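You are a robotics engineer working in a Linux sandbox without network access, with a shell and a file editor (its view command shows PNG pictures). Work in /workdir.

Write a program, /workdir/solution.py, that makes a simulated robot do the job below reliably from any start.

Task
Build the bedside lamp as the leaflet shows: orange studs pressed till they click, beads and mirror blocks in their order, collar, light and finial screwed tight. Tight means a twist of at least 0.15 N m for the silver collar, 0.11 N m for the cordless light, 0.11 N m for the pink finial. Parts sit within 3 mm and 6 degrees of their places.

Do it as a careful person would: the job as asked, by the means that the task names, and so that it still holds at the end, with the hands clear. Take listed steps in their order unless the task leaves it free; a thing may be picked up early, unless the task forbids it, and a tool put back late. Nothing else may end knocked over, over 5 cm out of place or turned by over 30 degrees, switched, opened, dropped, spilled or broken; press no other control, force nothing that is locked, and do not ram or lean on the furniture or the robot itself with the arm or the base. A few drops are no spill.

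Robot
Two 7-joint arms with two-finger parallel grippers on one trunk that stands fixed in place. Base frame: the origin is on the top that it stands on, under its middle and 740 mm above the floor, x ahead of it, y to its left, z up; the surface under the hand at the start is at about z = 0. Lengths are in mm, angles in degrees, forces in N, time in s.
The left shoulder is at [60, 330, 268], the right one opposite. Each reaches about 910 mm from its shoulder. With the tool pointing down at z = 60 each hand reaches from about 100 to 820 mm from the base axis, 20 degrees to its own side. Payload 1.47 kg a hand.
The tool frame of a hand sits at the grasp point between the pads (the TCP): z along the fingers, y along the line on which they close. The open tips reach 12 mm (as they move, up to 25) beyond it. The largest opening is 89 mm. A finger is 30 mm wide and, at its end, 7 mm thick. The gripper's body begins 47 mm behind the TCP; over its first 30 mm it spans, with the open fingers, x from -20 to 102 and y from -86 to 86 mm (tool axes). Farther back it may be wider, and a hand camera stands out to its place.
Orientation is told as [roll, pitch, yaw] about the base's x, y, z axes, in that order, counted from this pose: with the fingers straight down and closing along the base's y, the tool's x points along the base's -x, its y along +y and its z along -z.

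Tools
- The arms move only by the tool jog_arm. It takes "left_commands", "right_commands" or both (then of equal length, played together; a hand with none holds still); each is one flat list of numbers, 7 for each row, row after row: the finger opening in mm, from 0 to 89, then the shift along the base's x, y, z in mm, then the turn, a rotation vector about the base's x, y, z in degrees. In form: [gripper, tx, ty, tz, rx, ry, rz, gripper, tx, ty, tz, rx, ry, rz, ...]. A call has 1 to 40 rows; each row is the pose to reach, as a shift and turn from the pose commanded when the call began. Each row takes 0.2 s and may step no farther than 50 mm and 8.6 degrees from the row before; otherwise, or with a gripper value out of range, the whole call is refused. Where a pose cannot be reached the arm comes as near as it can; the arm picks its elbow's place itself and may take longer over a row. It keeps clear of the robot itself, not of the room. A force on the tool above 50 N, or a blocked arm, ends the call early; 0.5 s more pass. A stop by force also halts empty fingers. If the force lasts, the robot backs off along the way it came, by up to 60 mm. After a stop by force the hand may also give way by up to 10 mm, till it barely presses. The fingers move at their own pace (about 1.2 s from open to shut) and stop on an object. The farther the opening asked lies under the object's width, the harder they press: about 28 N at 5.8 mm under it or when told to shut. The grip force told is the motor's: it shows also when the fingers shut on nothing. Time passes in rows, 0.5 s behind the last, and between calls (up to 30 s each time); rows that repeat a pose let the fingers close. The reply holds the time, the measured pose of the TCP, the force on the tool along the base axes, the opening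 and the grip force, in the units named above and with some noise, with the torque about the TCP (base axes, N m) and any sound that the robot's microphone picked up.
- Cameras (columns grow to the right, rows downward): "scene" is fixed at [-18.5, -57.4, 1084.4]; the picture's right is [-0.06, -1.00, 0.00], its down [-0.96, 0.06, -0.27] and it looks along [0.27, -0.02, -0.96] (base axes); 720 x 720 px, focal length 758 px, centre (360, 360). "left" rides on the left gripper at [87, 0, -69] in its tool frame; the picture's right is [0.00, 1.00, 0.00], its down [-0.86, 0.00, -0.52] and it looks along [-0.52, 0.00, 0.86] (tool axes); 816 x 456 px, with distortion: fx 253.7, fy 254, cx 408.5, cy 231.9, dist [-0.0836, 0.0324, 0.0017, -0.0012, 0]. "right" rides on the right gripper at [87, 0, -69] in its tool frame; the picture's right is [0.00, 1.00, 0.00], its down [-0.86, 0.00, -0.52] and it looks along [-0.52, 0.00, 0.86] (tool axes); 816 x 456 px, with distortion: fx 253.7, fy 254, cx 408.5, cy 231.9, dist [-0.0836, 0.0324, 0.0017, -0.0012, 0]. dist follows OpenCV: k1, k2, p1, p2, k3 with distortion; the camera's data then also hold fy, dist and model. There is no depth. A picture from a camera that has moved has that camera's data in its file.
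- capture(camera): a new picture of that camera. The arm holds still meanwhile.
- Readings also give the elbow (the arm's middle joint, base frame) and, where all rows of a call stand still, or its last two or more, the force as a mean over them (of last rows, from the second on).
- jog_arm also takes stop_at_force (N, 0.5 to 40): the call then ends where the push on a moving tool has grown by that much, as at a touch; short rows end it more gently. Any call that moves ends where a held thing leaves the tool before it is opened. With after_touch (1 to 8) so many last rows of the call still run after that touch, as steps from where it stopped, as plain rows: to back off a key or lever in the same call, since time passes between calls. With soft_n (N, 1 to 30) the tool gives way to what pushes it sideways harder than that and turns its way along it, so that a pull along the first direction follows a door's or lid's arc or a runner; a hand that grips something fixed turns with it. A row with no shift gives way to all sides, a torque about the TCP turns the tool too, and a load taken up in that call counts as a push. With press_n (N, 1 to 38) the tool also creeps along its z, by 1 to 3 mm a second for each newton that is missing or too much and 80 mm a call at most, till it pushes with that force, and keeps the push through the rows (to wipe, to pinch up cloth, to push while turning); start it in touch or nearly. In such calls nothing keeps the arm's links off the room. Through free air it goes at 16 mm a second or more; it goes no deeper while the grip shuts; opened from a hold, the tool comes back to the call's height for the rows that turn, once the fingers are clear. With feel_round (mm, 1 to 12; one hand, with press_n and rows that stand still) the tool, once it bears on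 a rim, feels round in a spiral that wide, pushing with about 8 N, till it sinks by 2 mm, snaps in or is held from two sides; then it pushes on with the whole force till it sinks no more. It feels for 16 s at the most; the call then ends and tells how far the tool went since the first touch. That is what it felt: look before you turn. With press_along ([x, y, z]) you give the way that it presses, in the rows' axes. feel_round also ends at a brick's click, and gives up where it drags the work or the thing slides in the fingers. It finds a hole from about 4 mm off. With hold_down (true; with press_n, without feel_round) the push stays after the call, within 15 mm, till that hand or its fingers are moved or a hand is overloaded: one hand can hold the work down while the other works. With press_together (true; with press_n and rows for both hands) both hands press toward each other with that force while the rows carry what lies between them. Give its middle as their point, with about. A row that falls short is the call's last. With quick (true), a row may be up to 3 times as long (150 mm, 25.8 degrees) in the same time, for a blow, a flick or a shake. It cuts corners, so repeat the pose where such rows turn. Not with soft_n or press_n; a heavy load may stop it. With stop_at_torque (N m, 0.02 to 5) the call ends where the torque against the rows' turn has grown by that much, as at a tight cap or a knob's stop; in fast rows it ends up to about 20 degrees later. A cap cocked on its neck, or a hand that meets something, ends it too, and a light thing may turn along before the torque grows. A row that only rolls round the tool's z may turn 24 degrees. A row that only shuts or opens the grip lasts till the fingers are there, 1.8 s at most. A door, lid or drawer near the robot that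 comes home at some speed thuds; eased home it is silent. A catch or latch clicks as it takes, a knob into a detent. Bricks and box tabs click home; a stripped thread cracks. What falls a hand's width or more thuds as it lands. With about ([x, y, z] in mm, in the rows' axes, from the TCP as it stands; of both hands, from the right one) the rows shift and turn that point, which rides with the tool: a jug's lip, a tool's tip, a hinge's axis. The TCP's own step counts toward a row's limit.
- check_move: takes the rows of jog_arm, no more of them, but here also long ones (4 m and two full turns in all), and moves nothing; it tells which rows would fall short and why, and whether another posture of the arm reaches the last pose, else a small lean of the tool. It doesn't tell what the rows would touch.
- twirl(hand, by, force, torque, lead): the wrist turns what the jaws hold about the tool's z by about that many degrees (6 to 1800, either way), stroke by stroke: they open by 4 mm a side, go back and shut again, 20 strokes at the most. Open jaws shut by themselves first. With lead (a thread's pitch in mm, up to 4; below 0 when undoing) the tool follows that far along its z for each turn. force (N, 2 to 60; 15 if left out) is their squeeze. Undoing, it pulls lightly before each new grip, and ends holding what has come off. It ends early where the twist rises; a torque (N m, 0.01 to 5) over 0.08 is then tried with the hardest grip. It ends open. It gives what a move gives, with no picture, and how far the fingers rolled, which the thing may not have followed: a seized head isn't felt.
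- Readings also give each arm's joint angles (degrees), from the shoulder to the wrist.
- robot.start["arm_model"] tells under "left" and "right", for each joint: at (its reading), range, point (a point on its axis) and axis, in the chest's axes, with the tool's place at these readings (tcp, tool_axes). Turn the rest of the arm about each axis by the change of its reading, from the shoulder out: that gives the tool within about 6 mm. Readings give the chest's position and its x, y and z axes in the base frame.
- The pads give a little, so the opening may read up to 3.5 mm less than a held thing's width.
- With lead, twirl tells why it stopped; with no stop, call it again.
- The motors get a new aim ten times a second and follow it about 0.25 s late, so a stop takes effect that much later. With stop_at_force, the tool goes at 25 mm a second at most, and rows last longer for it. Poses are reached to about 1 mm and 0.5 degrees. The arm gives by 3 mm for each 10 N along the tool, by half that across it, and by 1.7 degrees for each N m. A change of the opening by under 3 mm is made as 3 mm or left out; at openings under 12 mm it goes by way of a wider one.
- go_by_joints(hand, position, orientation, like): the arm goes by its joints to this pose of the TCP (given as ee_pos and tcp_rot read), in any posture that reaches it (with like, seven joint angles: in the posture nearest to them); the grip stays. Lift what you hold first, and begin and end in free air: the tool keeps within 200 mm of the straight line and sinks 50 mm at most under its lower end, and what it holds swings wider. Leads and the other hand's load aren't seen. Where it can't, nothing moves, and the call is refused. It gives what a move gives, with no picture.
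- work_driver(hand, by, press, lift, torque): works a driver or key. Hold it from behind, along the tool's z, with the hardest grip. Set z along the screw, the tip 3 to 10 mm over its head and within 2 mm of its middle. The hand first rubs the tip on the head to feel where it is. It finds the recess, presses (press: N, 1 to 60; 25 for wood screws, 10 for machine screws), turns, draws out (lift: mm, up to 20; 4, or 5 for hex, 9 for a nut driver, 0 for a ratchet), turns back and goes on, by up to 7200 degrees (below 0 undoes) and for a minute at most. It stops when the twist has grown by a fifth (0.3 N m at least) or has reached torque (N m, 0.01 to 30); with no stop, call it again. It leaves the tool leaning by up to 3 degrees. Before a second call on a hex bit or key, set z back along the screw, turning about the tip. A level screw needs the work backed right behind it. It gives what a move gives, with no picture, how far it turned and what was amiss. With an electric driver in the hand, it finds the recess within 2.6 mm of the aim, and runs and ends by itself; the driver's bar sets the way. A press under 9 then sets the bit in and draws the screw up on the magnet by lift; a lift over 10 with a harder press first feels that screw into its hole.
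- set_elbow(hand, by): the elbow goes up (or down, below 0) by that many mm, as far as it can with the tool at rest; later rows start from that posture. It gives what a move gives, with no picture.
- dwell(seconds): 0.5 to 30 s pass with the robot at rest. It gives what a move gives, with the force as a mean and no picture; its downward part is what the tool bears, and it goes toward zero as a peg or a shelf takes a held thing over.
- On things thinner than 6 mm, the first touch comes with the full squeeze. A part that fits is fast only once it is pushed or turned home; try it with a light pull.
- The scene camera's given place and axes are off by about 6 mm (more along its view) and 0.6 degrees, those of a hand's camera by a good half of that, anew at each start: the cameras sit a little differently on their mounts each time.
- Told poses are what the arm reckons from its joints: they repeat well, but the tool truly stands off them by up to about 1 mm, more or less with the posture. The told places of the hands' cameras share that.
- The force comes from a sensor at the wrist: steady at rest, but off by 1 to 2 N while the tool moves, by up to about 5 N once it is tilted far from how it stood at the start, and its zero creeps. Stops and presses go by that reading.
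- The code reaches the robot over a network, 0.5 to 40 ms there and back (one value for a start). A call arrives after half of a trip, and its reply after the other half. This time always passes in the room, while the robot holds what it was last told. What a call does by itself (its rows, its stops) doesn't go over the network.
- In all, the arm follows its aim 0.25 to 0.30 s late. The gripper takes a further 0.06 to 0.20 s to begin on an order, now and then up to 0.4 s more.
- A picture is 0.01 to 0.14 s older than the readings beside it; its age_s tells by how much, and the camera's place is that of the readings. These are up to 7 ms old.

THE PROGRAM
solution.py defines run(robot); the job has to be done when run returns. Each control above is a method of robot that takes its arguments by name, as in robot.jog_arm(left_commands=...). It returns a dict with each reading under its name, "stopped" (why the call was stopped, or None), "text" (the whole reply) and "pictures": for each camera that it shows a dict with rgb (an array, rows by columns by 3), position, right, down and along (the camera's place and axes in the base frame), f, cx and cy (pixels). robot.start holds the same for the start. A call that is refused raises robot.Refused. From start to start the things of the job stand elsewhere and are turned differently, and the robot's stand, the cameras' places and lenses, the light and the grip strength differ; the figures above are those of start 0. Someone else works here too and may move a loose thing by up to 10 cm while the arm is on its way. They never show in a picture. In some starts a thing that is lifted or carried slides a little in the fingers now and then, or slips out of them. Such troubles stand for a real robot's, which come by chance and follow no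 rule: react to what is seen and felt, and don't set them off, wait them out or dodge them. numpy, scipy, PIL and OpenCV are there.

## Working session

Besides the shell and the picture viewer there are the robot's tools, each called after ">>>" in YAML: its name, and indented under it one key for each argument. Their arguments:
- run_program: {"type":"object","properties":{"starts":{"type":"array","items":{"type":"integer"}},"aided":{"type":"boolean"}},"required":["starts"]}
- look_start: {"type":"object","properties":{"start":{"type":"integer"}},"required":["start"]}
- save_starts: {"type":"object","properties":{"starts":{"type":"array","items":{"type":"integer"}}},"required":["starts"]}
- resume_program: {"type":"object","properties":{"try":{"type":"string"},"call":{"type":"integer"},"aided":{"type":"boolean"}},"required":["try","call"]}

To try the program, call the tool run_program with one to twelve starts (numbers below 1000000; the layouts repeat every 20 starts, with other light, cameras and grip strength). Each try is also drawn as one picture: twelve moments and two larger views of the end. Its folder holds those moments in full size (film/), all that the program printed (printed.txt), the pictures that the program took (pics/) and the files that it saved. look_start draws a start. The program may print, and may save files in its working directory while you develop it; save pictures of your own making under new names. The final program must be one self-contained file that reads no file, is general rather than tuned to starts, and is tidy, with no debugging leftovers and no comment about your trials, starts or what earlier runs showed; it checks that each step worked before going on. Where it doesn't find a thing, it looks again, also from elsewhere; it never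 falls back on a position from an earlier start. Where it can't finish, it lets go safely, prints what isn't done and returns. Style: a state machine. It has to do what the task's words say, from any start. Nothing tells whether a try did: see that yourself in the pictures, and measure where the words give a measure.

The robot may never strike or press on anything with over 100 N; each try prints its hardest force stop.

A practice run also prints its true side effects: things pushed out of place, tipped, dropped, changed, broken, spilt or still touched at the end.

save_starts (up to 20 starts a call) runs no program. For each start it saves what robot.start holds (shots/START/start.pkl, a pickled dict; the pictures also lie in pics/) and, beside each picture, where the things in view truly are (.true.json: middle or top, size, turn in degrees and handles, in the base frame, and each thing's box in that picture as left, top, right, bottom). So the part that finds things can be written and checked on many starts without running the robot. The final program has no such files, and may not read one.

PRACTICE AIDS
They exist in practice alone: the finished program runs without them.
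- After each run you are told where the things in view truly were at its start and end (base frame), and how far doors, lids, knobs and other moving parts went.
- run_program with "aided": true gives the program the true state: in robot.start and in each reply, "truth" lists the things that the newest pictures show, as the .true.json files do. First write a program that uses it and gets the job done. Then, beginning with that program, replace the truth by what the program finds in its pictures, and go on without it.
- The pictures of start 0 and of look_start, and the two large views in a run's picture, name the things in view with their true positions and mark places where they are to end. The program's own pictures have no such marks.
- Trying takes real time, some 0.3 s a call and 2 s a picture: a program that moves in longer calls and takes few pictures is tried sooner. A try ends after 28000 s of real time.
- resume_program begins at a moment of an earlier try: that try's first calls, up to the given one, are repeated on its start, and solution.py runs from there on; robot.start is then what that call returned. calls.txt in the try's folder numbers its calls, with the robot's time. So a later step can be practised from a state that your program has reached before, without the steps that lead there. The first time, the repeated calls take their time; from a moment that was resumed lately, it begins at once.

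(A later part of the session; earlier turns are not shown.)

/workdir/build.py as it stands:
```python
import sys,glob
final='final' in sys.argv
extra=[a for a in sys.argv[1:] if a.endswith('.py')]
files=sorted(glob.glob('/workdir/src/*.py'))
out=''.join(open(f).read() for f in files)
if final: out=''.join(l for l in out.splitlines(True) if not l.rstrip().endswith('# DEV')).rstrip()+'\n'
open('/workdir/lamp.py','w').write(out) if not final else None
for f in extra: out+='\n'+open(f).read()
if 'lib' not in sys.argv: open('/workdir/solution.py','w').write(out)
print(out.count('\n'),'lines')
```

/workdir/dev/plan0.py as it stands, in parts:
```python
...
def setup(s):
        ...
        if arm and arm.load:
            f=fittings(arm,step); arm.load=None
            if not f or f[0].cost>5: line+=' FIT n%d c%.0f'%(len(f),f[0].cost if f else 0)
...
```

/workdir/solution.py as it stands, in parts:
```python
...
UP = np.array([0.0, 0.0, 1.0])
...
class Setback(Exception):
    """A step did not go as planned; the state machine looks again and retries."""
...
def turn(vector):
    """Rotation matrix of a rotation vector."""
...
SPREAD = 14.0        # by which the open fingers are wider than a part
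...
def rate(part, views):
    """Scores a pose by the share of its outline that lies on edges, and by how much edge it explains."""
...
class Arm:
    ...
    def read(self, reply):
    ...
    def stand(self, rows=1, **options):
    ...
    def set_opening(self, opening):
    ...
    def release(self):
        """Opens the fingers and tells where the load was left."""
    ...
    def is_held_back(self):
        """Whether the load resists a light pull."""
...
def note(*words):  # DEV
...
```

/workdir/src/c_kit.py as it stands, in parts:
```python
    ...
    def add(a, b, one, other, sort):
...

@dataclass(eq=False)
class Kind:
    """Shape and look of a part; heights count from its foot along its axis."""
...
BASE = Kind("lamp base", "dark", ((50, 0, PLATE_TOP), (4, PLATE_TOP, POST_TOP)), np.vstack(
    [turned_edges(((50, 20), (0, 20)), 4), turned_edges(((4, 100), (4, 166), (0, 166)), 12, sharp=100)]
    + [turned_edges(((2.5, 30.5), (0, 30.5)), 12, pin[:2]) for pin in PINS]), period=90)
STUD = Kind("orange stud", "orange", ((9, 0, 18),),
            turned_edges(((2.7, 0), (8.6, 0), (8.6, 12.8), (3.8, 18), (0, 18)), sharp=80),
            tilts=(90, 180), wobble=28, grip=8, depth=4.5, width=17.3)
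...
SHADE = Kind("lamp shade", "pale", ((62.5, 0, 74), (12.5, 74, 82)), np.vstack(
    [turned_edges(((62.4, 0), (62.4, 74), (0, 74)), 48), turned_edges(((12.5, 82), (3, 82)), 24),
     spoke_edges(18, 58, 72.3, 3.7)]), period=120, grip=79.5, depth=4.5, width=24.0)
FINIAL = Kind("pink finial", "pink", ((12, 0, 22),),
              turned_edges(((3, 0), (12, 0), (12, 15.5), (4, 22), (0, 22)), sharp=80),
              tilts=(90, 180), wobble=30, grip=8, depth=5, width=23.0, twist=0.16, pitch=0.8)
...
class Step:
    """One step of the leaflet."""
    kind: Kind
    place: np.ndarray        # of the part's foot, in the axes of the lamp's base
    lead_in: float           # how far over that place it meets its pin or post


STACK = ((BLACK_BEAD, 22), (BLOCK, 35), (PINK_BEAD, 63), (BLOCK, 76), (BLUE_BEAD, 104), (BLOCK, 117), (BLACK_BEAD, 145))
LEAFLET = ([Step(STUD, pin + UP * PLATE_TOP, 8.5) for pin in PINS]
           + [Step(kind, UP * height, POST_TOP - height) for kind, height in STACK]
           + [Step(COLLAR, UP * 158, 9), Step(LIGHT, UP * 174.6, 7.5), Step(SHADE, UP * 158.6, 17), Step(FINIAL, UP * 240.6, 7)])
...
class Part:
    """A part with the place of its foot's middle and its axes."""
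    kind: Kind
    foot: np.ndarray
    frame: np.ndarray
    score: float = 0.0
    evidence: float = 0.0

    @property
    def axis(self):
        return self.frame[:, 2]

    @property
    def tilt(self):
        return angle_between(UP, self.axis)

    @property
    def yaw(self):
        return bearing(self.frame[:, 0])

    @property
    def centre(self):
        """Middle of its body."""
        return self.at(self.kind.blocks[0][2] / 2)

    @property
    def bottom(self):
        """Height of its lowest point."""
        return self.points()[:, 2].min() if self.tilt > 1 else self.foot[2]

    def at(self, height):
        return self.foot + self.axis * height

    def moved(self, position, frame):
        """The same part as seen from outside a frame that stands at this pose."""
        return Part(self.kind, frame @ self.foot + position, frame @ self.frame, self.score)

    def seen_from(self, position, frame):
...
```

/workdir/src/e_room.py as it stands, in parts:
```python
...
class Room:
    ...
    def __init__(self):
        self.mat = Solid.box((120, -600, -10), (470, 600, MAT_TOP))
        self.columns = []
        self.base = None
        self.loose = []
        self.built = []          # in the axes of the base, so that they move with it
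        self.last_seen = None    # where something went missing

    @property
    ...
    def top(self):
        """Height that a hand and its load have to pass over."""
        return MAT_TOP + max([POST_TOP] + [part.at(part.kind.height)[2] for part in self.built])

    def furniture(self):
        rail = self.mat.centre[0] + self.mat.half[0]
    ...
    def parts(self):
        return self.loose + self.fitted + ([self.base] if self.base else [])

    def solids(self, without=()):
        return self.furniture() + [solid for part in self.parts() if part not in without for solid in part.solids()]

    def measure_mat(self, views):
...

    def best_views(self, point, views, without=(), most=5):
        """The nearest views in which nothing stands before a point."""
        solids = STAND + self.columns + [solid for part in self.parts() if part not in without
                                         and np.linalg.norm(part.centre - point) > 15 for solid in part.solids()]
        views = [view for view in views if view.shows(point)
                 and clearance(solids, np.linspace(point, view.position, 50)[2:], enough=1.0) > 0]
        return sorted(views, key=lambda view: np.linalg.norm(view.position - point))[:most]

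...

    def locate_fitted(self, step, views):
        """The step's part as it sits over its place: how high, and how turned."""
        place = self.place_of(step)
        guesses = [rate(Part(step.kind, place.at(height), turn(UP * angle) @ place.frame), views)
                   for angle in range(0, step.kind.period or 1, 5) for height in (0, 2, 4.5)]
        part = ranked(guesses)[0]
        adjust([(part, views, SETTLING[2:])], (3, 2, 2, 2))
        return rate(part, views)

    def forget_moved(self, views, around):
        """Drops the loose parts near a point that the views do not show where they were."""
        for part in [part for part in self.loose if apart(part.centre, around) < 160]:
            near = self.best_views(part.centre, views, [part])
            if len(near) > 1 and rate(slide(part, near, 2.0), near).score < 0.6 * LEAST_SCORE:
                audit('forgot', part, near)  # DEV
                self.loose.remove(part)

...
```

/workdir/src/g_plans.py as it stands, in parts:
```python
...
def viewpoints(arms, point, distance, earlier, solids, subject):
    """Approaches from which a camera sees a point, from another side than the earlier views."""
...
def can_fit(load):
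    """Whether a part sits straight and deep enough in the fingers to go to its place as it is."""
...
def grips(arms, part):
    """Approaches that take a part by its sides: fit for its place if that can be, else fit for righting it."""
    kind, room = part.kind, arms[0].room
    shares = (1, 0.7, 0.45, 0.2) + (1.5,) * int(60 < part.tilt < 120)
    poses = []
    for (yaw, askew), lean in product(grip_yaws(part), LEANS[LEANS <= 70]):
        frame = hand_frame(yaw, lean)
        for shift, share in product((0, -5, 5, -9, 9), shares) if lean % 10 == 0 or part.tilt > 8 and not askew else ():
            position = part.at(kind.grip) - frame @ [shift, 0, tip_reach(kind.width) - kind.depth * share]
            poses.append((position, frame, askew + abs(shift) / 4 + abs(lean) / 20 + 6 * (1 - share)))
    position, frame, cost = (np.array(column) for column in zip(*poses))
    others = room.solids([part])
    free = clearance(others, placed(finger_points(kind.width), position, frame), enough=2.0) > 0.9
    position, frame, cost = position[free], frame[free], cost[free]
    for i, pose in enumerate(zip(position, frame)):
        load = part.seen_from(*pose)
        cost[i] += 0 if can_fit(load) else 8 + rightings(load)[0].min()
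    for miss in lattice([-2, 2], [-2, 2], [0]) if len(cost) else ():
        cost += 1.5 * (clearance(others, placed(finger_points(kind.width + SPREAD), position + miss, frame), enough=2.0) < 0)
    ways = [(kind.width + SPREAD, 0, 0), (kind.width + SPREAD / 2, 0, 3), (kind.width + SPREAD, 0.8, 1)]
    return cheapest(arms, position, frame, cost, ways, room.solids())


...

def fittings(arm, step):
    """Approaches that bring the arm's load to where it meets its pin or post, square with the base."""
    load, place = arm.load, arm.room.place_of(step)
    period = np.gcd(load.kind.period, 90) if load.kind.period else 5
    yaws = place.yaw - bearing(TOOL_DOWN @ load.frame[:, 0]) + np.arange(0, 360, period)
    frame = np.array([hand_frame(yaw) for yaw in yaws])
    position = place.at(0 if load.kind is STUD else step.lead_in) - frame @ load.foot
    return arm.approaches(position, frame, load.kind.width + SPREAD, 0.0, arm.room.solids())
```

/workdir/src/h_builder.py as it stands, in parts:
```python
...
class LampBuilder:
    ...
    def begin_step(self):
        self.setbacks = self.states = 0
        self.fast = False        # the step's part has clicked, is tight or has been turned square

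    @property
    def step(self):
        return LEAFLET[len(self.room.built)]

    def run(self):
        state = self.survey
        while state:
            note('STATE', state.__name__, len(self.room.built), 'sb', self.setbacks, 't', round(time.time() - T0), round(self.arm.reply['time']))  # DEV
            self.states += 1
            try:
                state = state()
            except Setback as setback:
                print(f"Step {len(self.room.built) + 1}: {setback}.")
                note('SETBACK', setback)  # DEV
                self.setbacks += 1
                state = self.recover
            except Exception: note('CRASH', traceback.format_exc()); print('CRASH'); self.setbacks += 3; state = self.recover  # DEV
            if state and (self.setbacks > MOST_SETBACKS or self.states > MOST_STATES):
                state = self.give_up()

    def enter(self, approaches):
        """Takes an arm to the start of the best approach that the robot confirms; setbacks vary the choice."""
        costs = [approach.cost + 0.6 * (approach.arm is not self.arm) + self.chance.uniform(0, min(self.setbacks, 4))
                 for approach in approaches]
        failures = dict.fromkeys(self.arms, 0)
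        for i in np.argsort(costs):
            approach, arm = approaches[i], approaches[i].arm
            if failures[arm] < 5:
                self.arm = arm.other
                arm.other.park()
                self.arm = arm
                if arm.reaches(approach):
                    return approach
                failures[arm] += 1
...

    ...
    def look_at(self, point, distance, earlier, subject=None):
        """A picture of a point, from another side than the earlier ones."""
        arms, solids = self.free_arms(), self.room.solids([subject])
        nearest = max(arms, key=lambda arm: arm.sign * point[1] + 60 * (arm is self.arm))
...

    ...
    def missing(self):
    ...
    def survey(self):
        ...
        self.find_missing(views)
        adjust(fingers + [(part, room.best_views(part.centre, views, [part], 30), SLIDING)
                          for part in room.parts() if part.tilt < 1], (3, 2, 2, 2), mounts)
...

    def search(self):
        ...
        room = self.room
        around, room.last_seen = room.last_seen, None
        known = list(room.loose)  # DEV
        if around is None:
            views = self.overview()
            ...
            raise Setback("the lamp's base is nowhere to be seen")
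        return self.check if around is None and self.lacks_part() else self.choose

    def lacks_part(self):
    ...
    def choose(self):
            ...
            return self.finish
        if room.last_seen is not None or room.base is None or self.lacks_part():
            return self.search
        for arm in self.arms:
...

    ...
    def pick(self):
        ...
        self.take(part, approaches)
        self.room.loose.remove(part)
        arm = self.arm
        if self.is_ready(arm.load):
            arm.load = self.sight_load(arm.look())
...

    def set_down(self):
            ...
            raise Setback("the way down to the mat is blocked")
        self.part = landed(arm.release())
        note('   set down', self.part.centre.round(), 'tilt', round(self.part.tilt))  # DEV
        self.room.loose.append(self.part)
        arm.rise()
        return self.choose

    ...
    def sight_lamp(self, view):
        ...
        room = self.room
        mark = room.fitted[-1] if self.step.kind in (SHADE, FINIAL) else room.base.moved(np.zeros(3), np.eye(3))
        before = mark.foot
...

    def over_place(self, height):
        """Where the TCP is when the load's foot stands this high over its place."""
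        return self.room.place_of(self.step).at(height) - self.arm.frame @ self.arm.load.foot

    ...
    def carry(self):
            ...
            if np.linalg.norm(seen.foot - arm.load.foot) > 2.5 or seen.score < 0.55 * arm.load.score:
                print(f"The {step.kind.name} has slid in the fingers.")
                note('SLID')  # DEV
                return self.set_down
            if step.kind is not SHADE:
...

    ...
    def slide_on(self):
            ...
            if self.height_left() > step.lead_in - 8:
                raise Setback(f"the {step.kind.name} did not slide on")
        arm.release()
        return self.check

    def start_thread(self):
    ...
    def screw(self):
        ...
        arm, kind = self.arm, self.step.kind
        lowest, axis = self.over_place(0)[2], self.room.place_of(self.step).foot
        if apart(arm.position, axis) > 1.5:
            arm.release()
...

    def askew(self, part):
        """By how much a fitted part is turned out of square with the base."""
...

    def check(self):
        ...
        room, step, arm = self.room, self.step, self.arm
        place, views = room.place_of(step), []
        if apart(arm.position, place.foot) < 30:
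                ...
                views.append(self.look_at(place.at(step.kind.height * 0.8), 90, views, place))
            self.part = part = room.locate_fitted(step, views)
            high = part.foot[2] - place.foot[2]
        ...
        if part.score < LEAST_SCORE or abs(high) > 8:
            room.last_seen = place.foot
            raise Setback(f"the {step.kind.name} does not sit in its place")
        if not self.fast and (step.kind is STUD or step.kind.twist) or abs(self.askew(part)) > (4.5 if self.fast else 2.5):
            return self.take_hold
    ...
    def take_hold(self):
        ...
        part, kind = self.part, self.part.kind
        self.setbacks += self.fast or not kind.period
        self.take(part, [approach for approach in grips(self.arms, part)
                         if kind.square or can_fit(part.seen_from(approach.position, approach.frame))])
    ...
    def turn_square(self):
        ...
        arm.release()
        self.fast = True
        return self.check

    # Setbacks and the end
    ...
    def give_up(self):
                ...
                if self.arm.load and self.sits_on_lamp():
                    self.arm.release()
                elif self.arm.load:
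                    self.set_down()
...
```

```bash
cd /workdir; python3 - <<'E'
def sub(f,a,b):
    s=open(f).read(); assert s.count(a)>=1,(f,a); open(f,'w').write(s.replace(a,b,1))
f='/workdir/src/e_room.py'
sub(f,"        self.last_seen = None    # where something went missing\n","        self.unchecked = False   # the step's part may be on the lamp, but that is not confirmed\n        self.last_seen = None    # where something went missing\n")
sub(f,'''    @property
    def fitted(self):
        return [part.moved(self.base.foot, self.base.frame) for part in self.built] if self.base else []

    def place_of(self, step):
        return Part(step.kind, step.place, np.eye(3)).moved(self.base.foot, self.base.frame)
''','''    @property
    def step(self):
        return LEAFLET[len(self.built)]

    @property
    def place(self):
        """The step's part as it is to end."""
        return self.on_base(self.step.part)

    def on_base(self, part):
        return part.moved(self.base.foot, self.base.frame)

    def stack(self):
        """All that is or may be on the base, in its axes."""
        return self.built + ([self.step.part] if self.unchecked else [])
''')
sub(f,"for part in self.built])\n\n    def furniture","for part in self.stack()])\n\n    def furniture")
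sub(f,'''        return self.loose + self.fitted + ([self.base] if self.base else [])

    def solids(self, without=()):
        return self.furniture() + [solid for part in self.parts() if part not in without for solid in part.solids()]
''','''        return self.loose + ([self.base, *map(self.on_base, self.stack())] if self.base else [])

    def solids(self, without=None):
        return self.furniture() + [solid for part in self.parts() if not part.is_same(without) for solid in part.solids()]
''')
sub(f,'''    def best_views(self, point, views, without=(), most=5):''','''    def best_views(self, point, views, most=5):''')
sub(f,'''for part in self.parts() if part not in without
                                         and np.linalg''','''for part in self.parts()
                                         if np.linalg''')
sub(f,'''    def locate_fitted(self, step, views):
        """The step's part as it sits over its place: how high, and how turned."""
        place = self.place_of(step)
        guesses = [rate(Part(step.kind, place.at(height), turn(UP * angle) @ place.frame), views)
                   for angle in range(0, step.kind.period or 1, 5) for height in (0, 2, 4.5)]''','''    def locate_fitted(self, views):
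        """The step's part as it sits over its place: how high, and how turned."""
        place = self.place
        guesses = [rate(Part(place.kind, place.at(height), turn(UP * angle) @ place.frame), views)
                   for angle in range(0, place.kind.period or 1, 5) for height in (0, 2, 4.5)]''')
sub(f,"self.best_views(part.centre, views, [part])","self.best_views(part.centre, views)")
f='/workdir/src/c_kit.py'
s=open(f).read()
a=s.index("@dataclass(eq=False)\nclass Step"); b=s.index("@dataclass(eq=False)\nclass Part")
steps=s[a:b]; s=s[:a]+s[b:]
steps=steps.replace('''its pin or post
''','''its pin or post

    @property
    def part(self):
        return Part(self.kind, self.place, np.eye(3))
''')
s=s+"\n\n"+steps.rstrip()+"\n"
s=s.replace('''    def moved(self, position, frame):''','''    def is_same(self, other):
        return other is not None and other.kind is self.kind and np.linalg.norm(other.foot - self.foot) < 10

    def moved(self, position, frame):''')
open(f,'w').write(s)
f='/workdir/src/g_plans.py'
sub(f,"room.solids([part])","room.solids(part)")
sub(f,'''def fittings(arm, step):''','''def fittings(arm):''')
sub(f,"load, place = arm.load, arm.room.place_of(step)","load, place = arm.load, arm.room.place")
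sub(f,"else step.lead_in)","else arm.room.step.lead_in)")
f='/workdir/src/h_builder.py'
sub(f,"        return LEAFLET[len(self.room.built)]\n","        return self.room.step\n")
sub(f,"self.room.solids([subject])","self.room.solids(subject)")
sub(f,"room.best_views(part.centre, views, [part], 30)","room.best_views(part.centre, views, most=30)")
sub(f,'''                print(f"Step {len(self.room.built) + 1}: {setback}.")
                note('SETBACK', setback)  # DEV
                self.setbacks += 1
''','''                self.report(setback)
''')
sub(f,'''    def enter(self, approaches):''','''    def report(self, setback):
        print(f"Step {len(self.room.built) + 1}: {setback}.")
        note('SETBACK', setback)  # DEV
        self.setbacks += 1

    def enter(self, approaches):''')
sub(f,'''        around, room.last_seen = room.last_seen, None
''','''        around, room.last_seen = room.last_seen, None
        lacking = self.missing().count(self.step.kind)
''')
sub(f,'''        return self.check if around is None and self.lacks_part() else self.choose
''','''        if self.missing().count(self.step.kind) < lacking:
            room.unchecked = False
        elif around is None and self.lacks_part():
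            room.unchecked = True
        return self.choose
''')
sub(f,'''        if room.last_seen is not None or room.base is None or self.lacks_part():
''','''        if room.base and room.unchecked:
            return self.check
        if room.last_seen is not None or room.base is None or self.lacks_part():
''')
sub(f,"room.fitted[-1] if self.step.kind in (SHADE, FINIAL) else room.base.moved(np.zeros(3), np.eye(3))","room.on_base(room.built[-1] if self.step.kind in (SHADE, FINIAL) else Part(BASE, np.zeros(3), np.eye(3)))")
sub(f,"self.room.place_of(self.step).at(height)","self.room.place.at(height)")
sub(f,"fittings(arm, step)","fittings(arm)")
sub(f,'''                print(f"The {step.kind.name} has slid in the fingers.")
                note('SLID')  # DEV
''','''                self.report(f"the {step.kind.name} has slid in the fingers")
''')
sub(f,'''        arm.release()
        self.fast = arm.clicks > 0
        return self.check
''','''        self.fast = arm.clicks > 0 or arm.is_held_back()
        return self.let_go
''')
sub(f,'''did not slide on")
        arm.release()
        return self.check
''','''did not slide on")
        return self.let_go
''')
sub(f,'''self.room.place_of(self.step).foot
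        if apart''','''self.room.place.foot
        self.room.unchecked = True
        if apart''')
sub(f,'''    def askew(self, part):''','''    def let_go(self):
        self.room.unchecked = True
        self.arm.release()
        return self.check

    def askew(self, part):''')
sub(f,"place, views = room.place_of(step), []","place, views = room.place, []")
sub(f,"room.locate_fitted(step, views)","room.locate_fitted(views)")
sub(f,'''            room.last_seen = place.foot
            raise Setback(f"the {step.kind.name} does not sit in its place")
''','''            self.report(f"the {step.kind.name} does not show in its place")
            room.last_seen = place.foot if self.setbacks % 2 else None
            return self.search
''')
sub(f,"        self.setbacks = self.states = 0\n","        self.setbacks = self.states = 0\n        self.room.unchecked = False\n")
sub(f,"        self.setbacks += self.fast or not kind.period\n","        self.setbacks += 1\n")
sub(f,'''        arm.release()
        self.fast = True
        return self.check
''','''        self.fast = True
        return self.let_go
''')
sub(f,'''            arm.release()
            return self.check
        if not arm.load:
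            arm.set_opening(max(arm.opening, arm.width + SPREAD * (arm.opening < arm.width - 2)))
''','''            return self.let_go
        arm.stand()
''')
sub(f,'''                    self.arm.release()
                elif''','''                    self.let_go()
                elif''')
sub(f,'''        self.room.loose.remove(part)
        arm = self.arm
''','''        self.room.loose.remove(part)
        self.fast, arm = False, self.arm
''')
E
python3 build.py
cat > /tmp/lint.py <<'E'
import ast,sys,builtins,symtable
src=open(sys.argv[1]).read(); t=ast.parse(src)
top=symtable.symtable(src,'x','exec'); G={s.get_name() for s in top.get_symbols() if s.is_assigned() or s.is_imported() or s.is_namespace()}
used=set()
def walk(tb):
    for s in tb.get_symbols():
        if s.is_referenced() and (s.is_global() or tb is top):
            used.add(s.get_name())
            if s.get_name() not in G and not hasattr(builtins,s.get_name()): print('undefined',s.get_name(),tb.get_name())
        if tb is not top and tb.get_type()=='function' and s.is_local() and not s.is_referenced() and not s.get_name().startswith(('_','.','self')) and not any(s.get_name() in [x.get_name() for x in c.get_symbols()] for c in tb.get_children()): print('unused local',s.get_name(),tb.get_name())
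    for c in tb.get_children(): walk(c)
walk(top); print('unused globals',G-used)
attrs={n.attr for n in ast.walk(t) if isinstance(n,ast.Attribute) and isinstance(n.ctx,ast.Load)}
defs={f.name for c in ast.walk(t) if isinstance(c,ast.ClassDef) for f in c.body if isinstance(f,ast.FunctionDef)}|{n.attr for n in ast.walk(t) if isinstance(n,ast.Attribute) and isinstance(n.ctx,ast.Store)}|{f.target.id for c in ast.walk(t) if isinstance(c,ast.ClassDef) for f in c.body if isinstance(f,ast.AnnAssign)}|{f.targets[0].id for c in ast.walk(t) if isinstance(c,ast.ClassDef) for f in c.body if isinstance(f,ast.Assign)}
print('unused attrs',{d for d in defs-attrs if not d.startswith('__')})
own={n.attr for n in ast.walk(t) if isinstance(n,ast.Attribute) and isinstance(n.value,(ast.Name,ast.Attribute)) and (getattr(n.value,'id',None) or n.value.attr) in ('self','room','arm','part','kind','step','view','load','approach','place','other')}
print('unknown attrs',own-defs)
print('long lines',[i+1 for i,l in enumerate(src.splitlines()) if len(l)>120 and not l.endswith('# DEV')])
E
cp /tmp/lint.py lint.py; python3 lint.py solution.py
sed -i 's/room.solids(\[part\])/room.solids(part)/; s/fittings(arm,step)/fittings(arm)/; s/100,\[\],room.solids(part))/100,[],room.solids(part),part)/' dev/plan0.py
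cat > /tmp/sq.py <<'E'
import sys; sys.path.insert(0,'/workdir'); sys.path.insert(0,'/workdir/dev')
from plan0 import *
for s in map(int,sys.argv[1:]):
    b=setup(s); room=b.room; out=[]
    for step in LEAFLET:
        room.loose.remove([p for p in room.loose if p.kind is step.kind][0]); room.unchecked=True
        part=room.place; part.frame=turn(UP*7)@part.frame
        if step.kind.period or step.kind.twist or step.kind is STUD:
            g=sorted([a for a in grips(b.arms,part) if part.kind.square or can_fit(part.seen_from(a.position,a.frame))],key=lambda a:a.cost)
            v=sorted(viewpoints(b.arms[:1],part.at(part.kind.height*.8),90,[],room.solids(part),part),key=lambda a:a.cost)
            out.append('%s:%s v%d'%(step.kind.name.split()[-1][:3],'NONE' if not g else 'l%d c%.0f g%s'%(np.degrees(np.arcsin(g[0].frame[2,0])),g[0].cost,part.seen_from(g[0].position,g[0].frame).at(part.kind.grip)[::2].round().astype(int) if part.kind.square else ''),v[0].cost if v else -1))
        room.built.append(step.part)
    print(s,' '.join(out))
E
export OMP_NUM_THREADS=1 OPENBLAS_NUM_THREADS=1; time python3 /tmp/sq.py 0 3 7 11 14
```

```text
1688 lines
unused local oval body_points
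unused local shoulder links
unused local elbow links
unused local wrist links
unused local flange links
unused local side genexpr
unused local side genexpr
unused local inner spoke_edges
unused local outer spoke_edges
unused local height spoke_edges
unused local width spoke_edges
undefined self top
undefined part top
unused local without solids
unused local solids best_views
unused local angles locate
unused local around forget_moved
unused local around search
unused local lying grip_yaws
unused local robot __init__
unused local yaw overview
unused local lean overview
unused local large find_missing
unused globals {'RESULTS', 'LENS_AXIS', 'run'}
unused attrs set()
unknown attrs set()
long lines [287, 288, 325, 339, 422, 570, 715, 750, 826, 851, 1019, 1142, 1156, 1355, 1372, 1388, 1563, 1600, 1627]
0 stu:l0 c3 g v2 stu:l0 c3 g v2 stu:l0 c3 g v2 stu:l0 c3 g v2 blo:l-39 c15 g[ 0 17] v4 blo:l-39 c15 g[ 0 17] v4 blo:l0 c1 g[0 7] v4 col:l0 c1 g v1 lig:l0 c1 g v1 sha:l0 c1 g v11 fin:l0 c1 g v1
3 stu:l0 c3 g v2 stu:l0 c3 g v2 stu:l0 c2 g v2 stu:l0 c3 g v2 blo:l-40 c15 g[ 0 17] v4 blo:l-40 c15 g[ 0 17] v4 blo:l0 c1 g[0 7] v3 col:l0 c1 g v1 lig:l0 c1 g v1 sha:l0 c1 g v11 fin:l0 c1 g v1
7 stu:l0 c3 g v2 stu:l0 c3 g v2 stu:l0 c3 g v2 stu:l0 c3 g v2 blo:l-40 c15 g[ 0 17] v4 blo:l-40 c15 g[ 0 17] v3 blo:l0 c1 g[0 7] v3 col:l0 c1 g v1 lig:l0 c1 g v1 sha:l0 c1 g v11 fin:l0 c1 g v1
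11 stu:l0 c3 g v2 stu:l0 c3 g v2 stu:l0 c3 g v2 stu:l0 c3 g v2 blo:l-40 c16 g[ 0 17] v3 blo:l-40 c15 g[ 0 17] v3 blo:l0 c1 g[0 7] v3 col:l0 c1 g v1 lig:l0 c1 g v1 sha:l0 c1 g v11 fin:l0 c1 g v1
14 stu:l0 c3 g v2 stu:l0 c3 g v2 stu:l0 c3 g v2 stu:l0 c3 g v2 blo:l-40 c16 g[ 0 17] v4 blo:l-39 c15 g[ 0 17] v4 blo:l0 c1 g[0 7] v4 col:l0 c1 g v1 lig:l0 c1 g v1 sha:l0 c1 g v11 fin:l0 c1 g v1
real	1m52.011s
user	1m48.494s
sys	0m2.799s
```

```bash
cd /workdir; python3 build.py
```

```text
1688 lines
```

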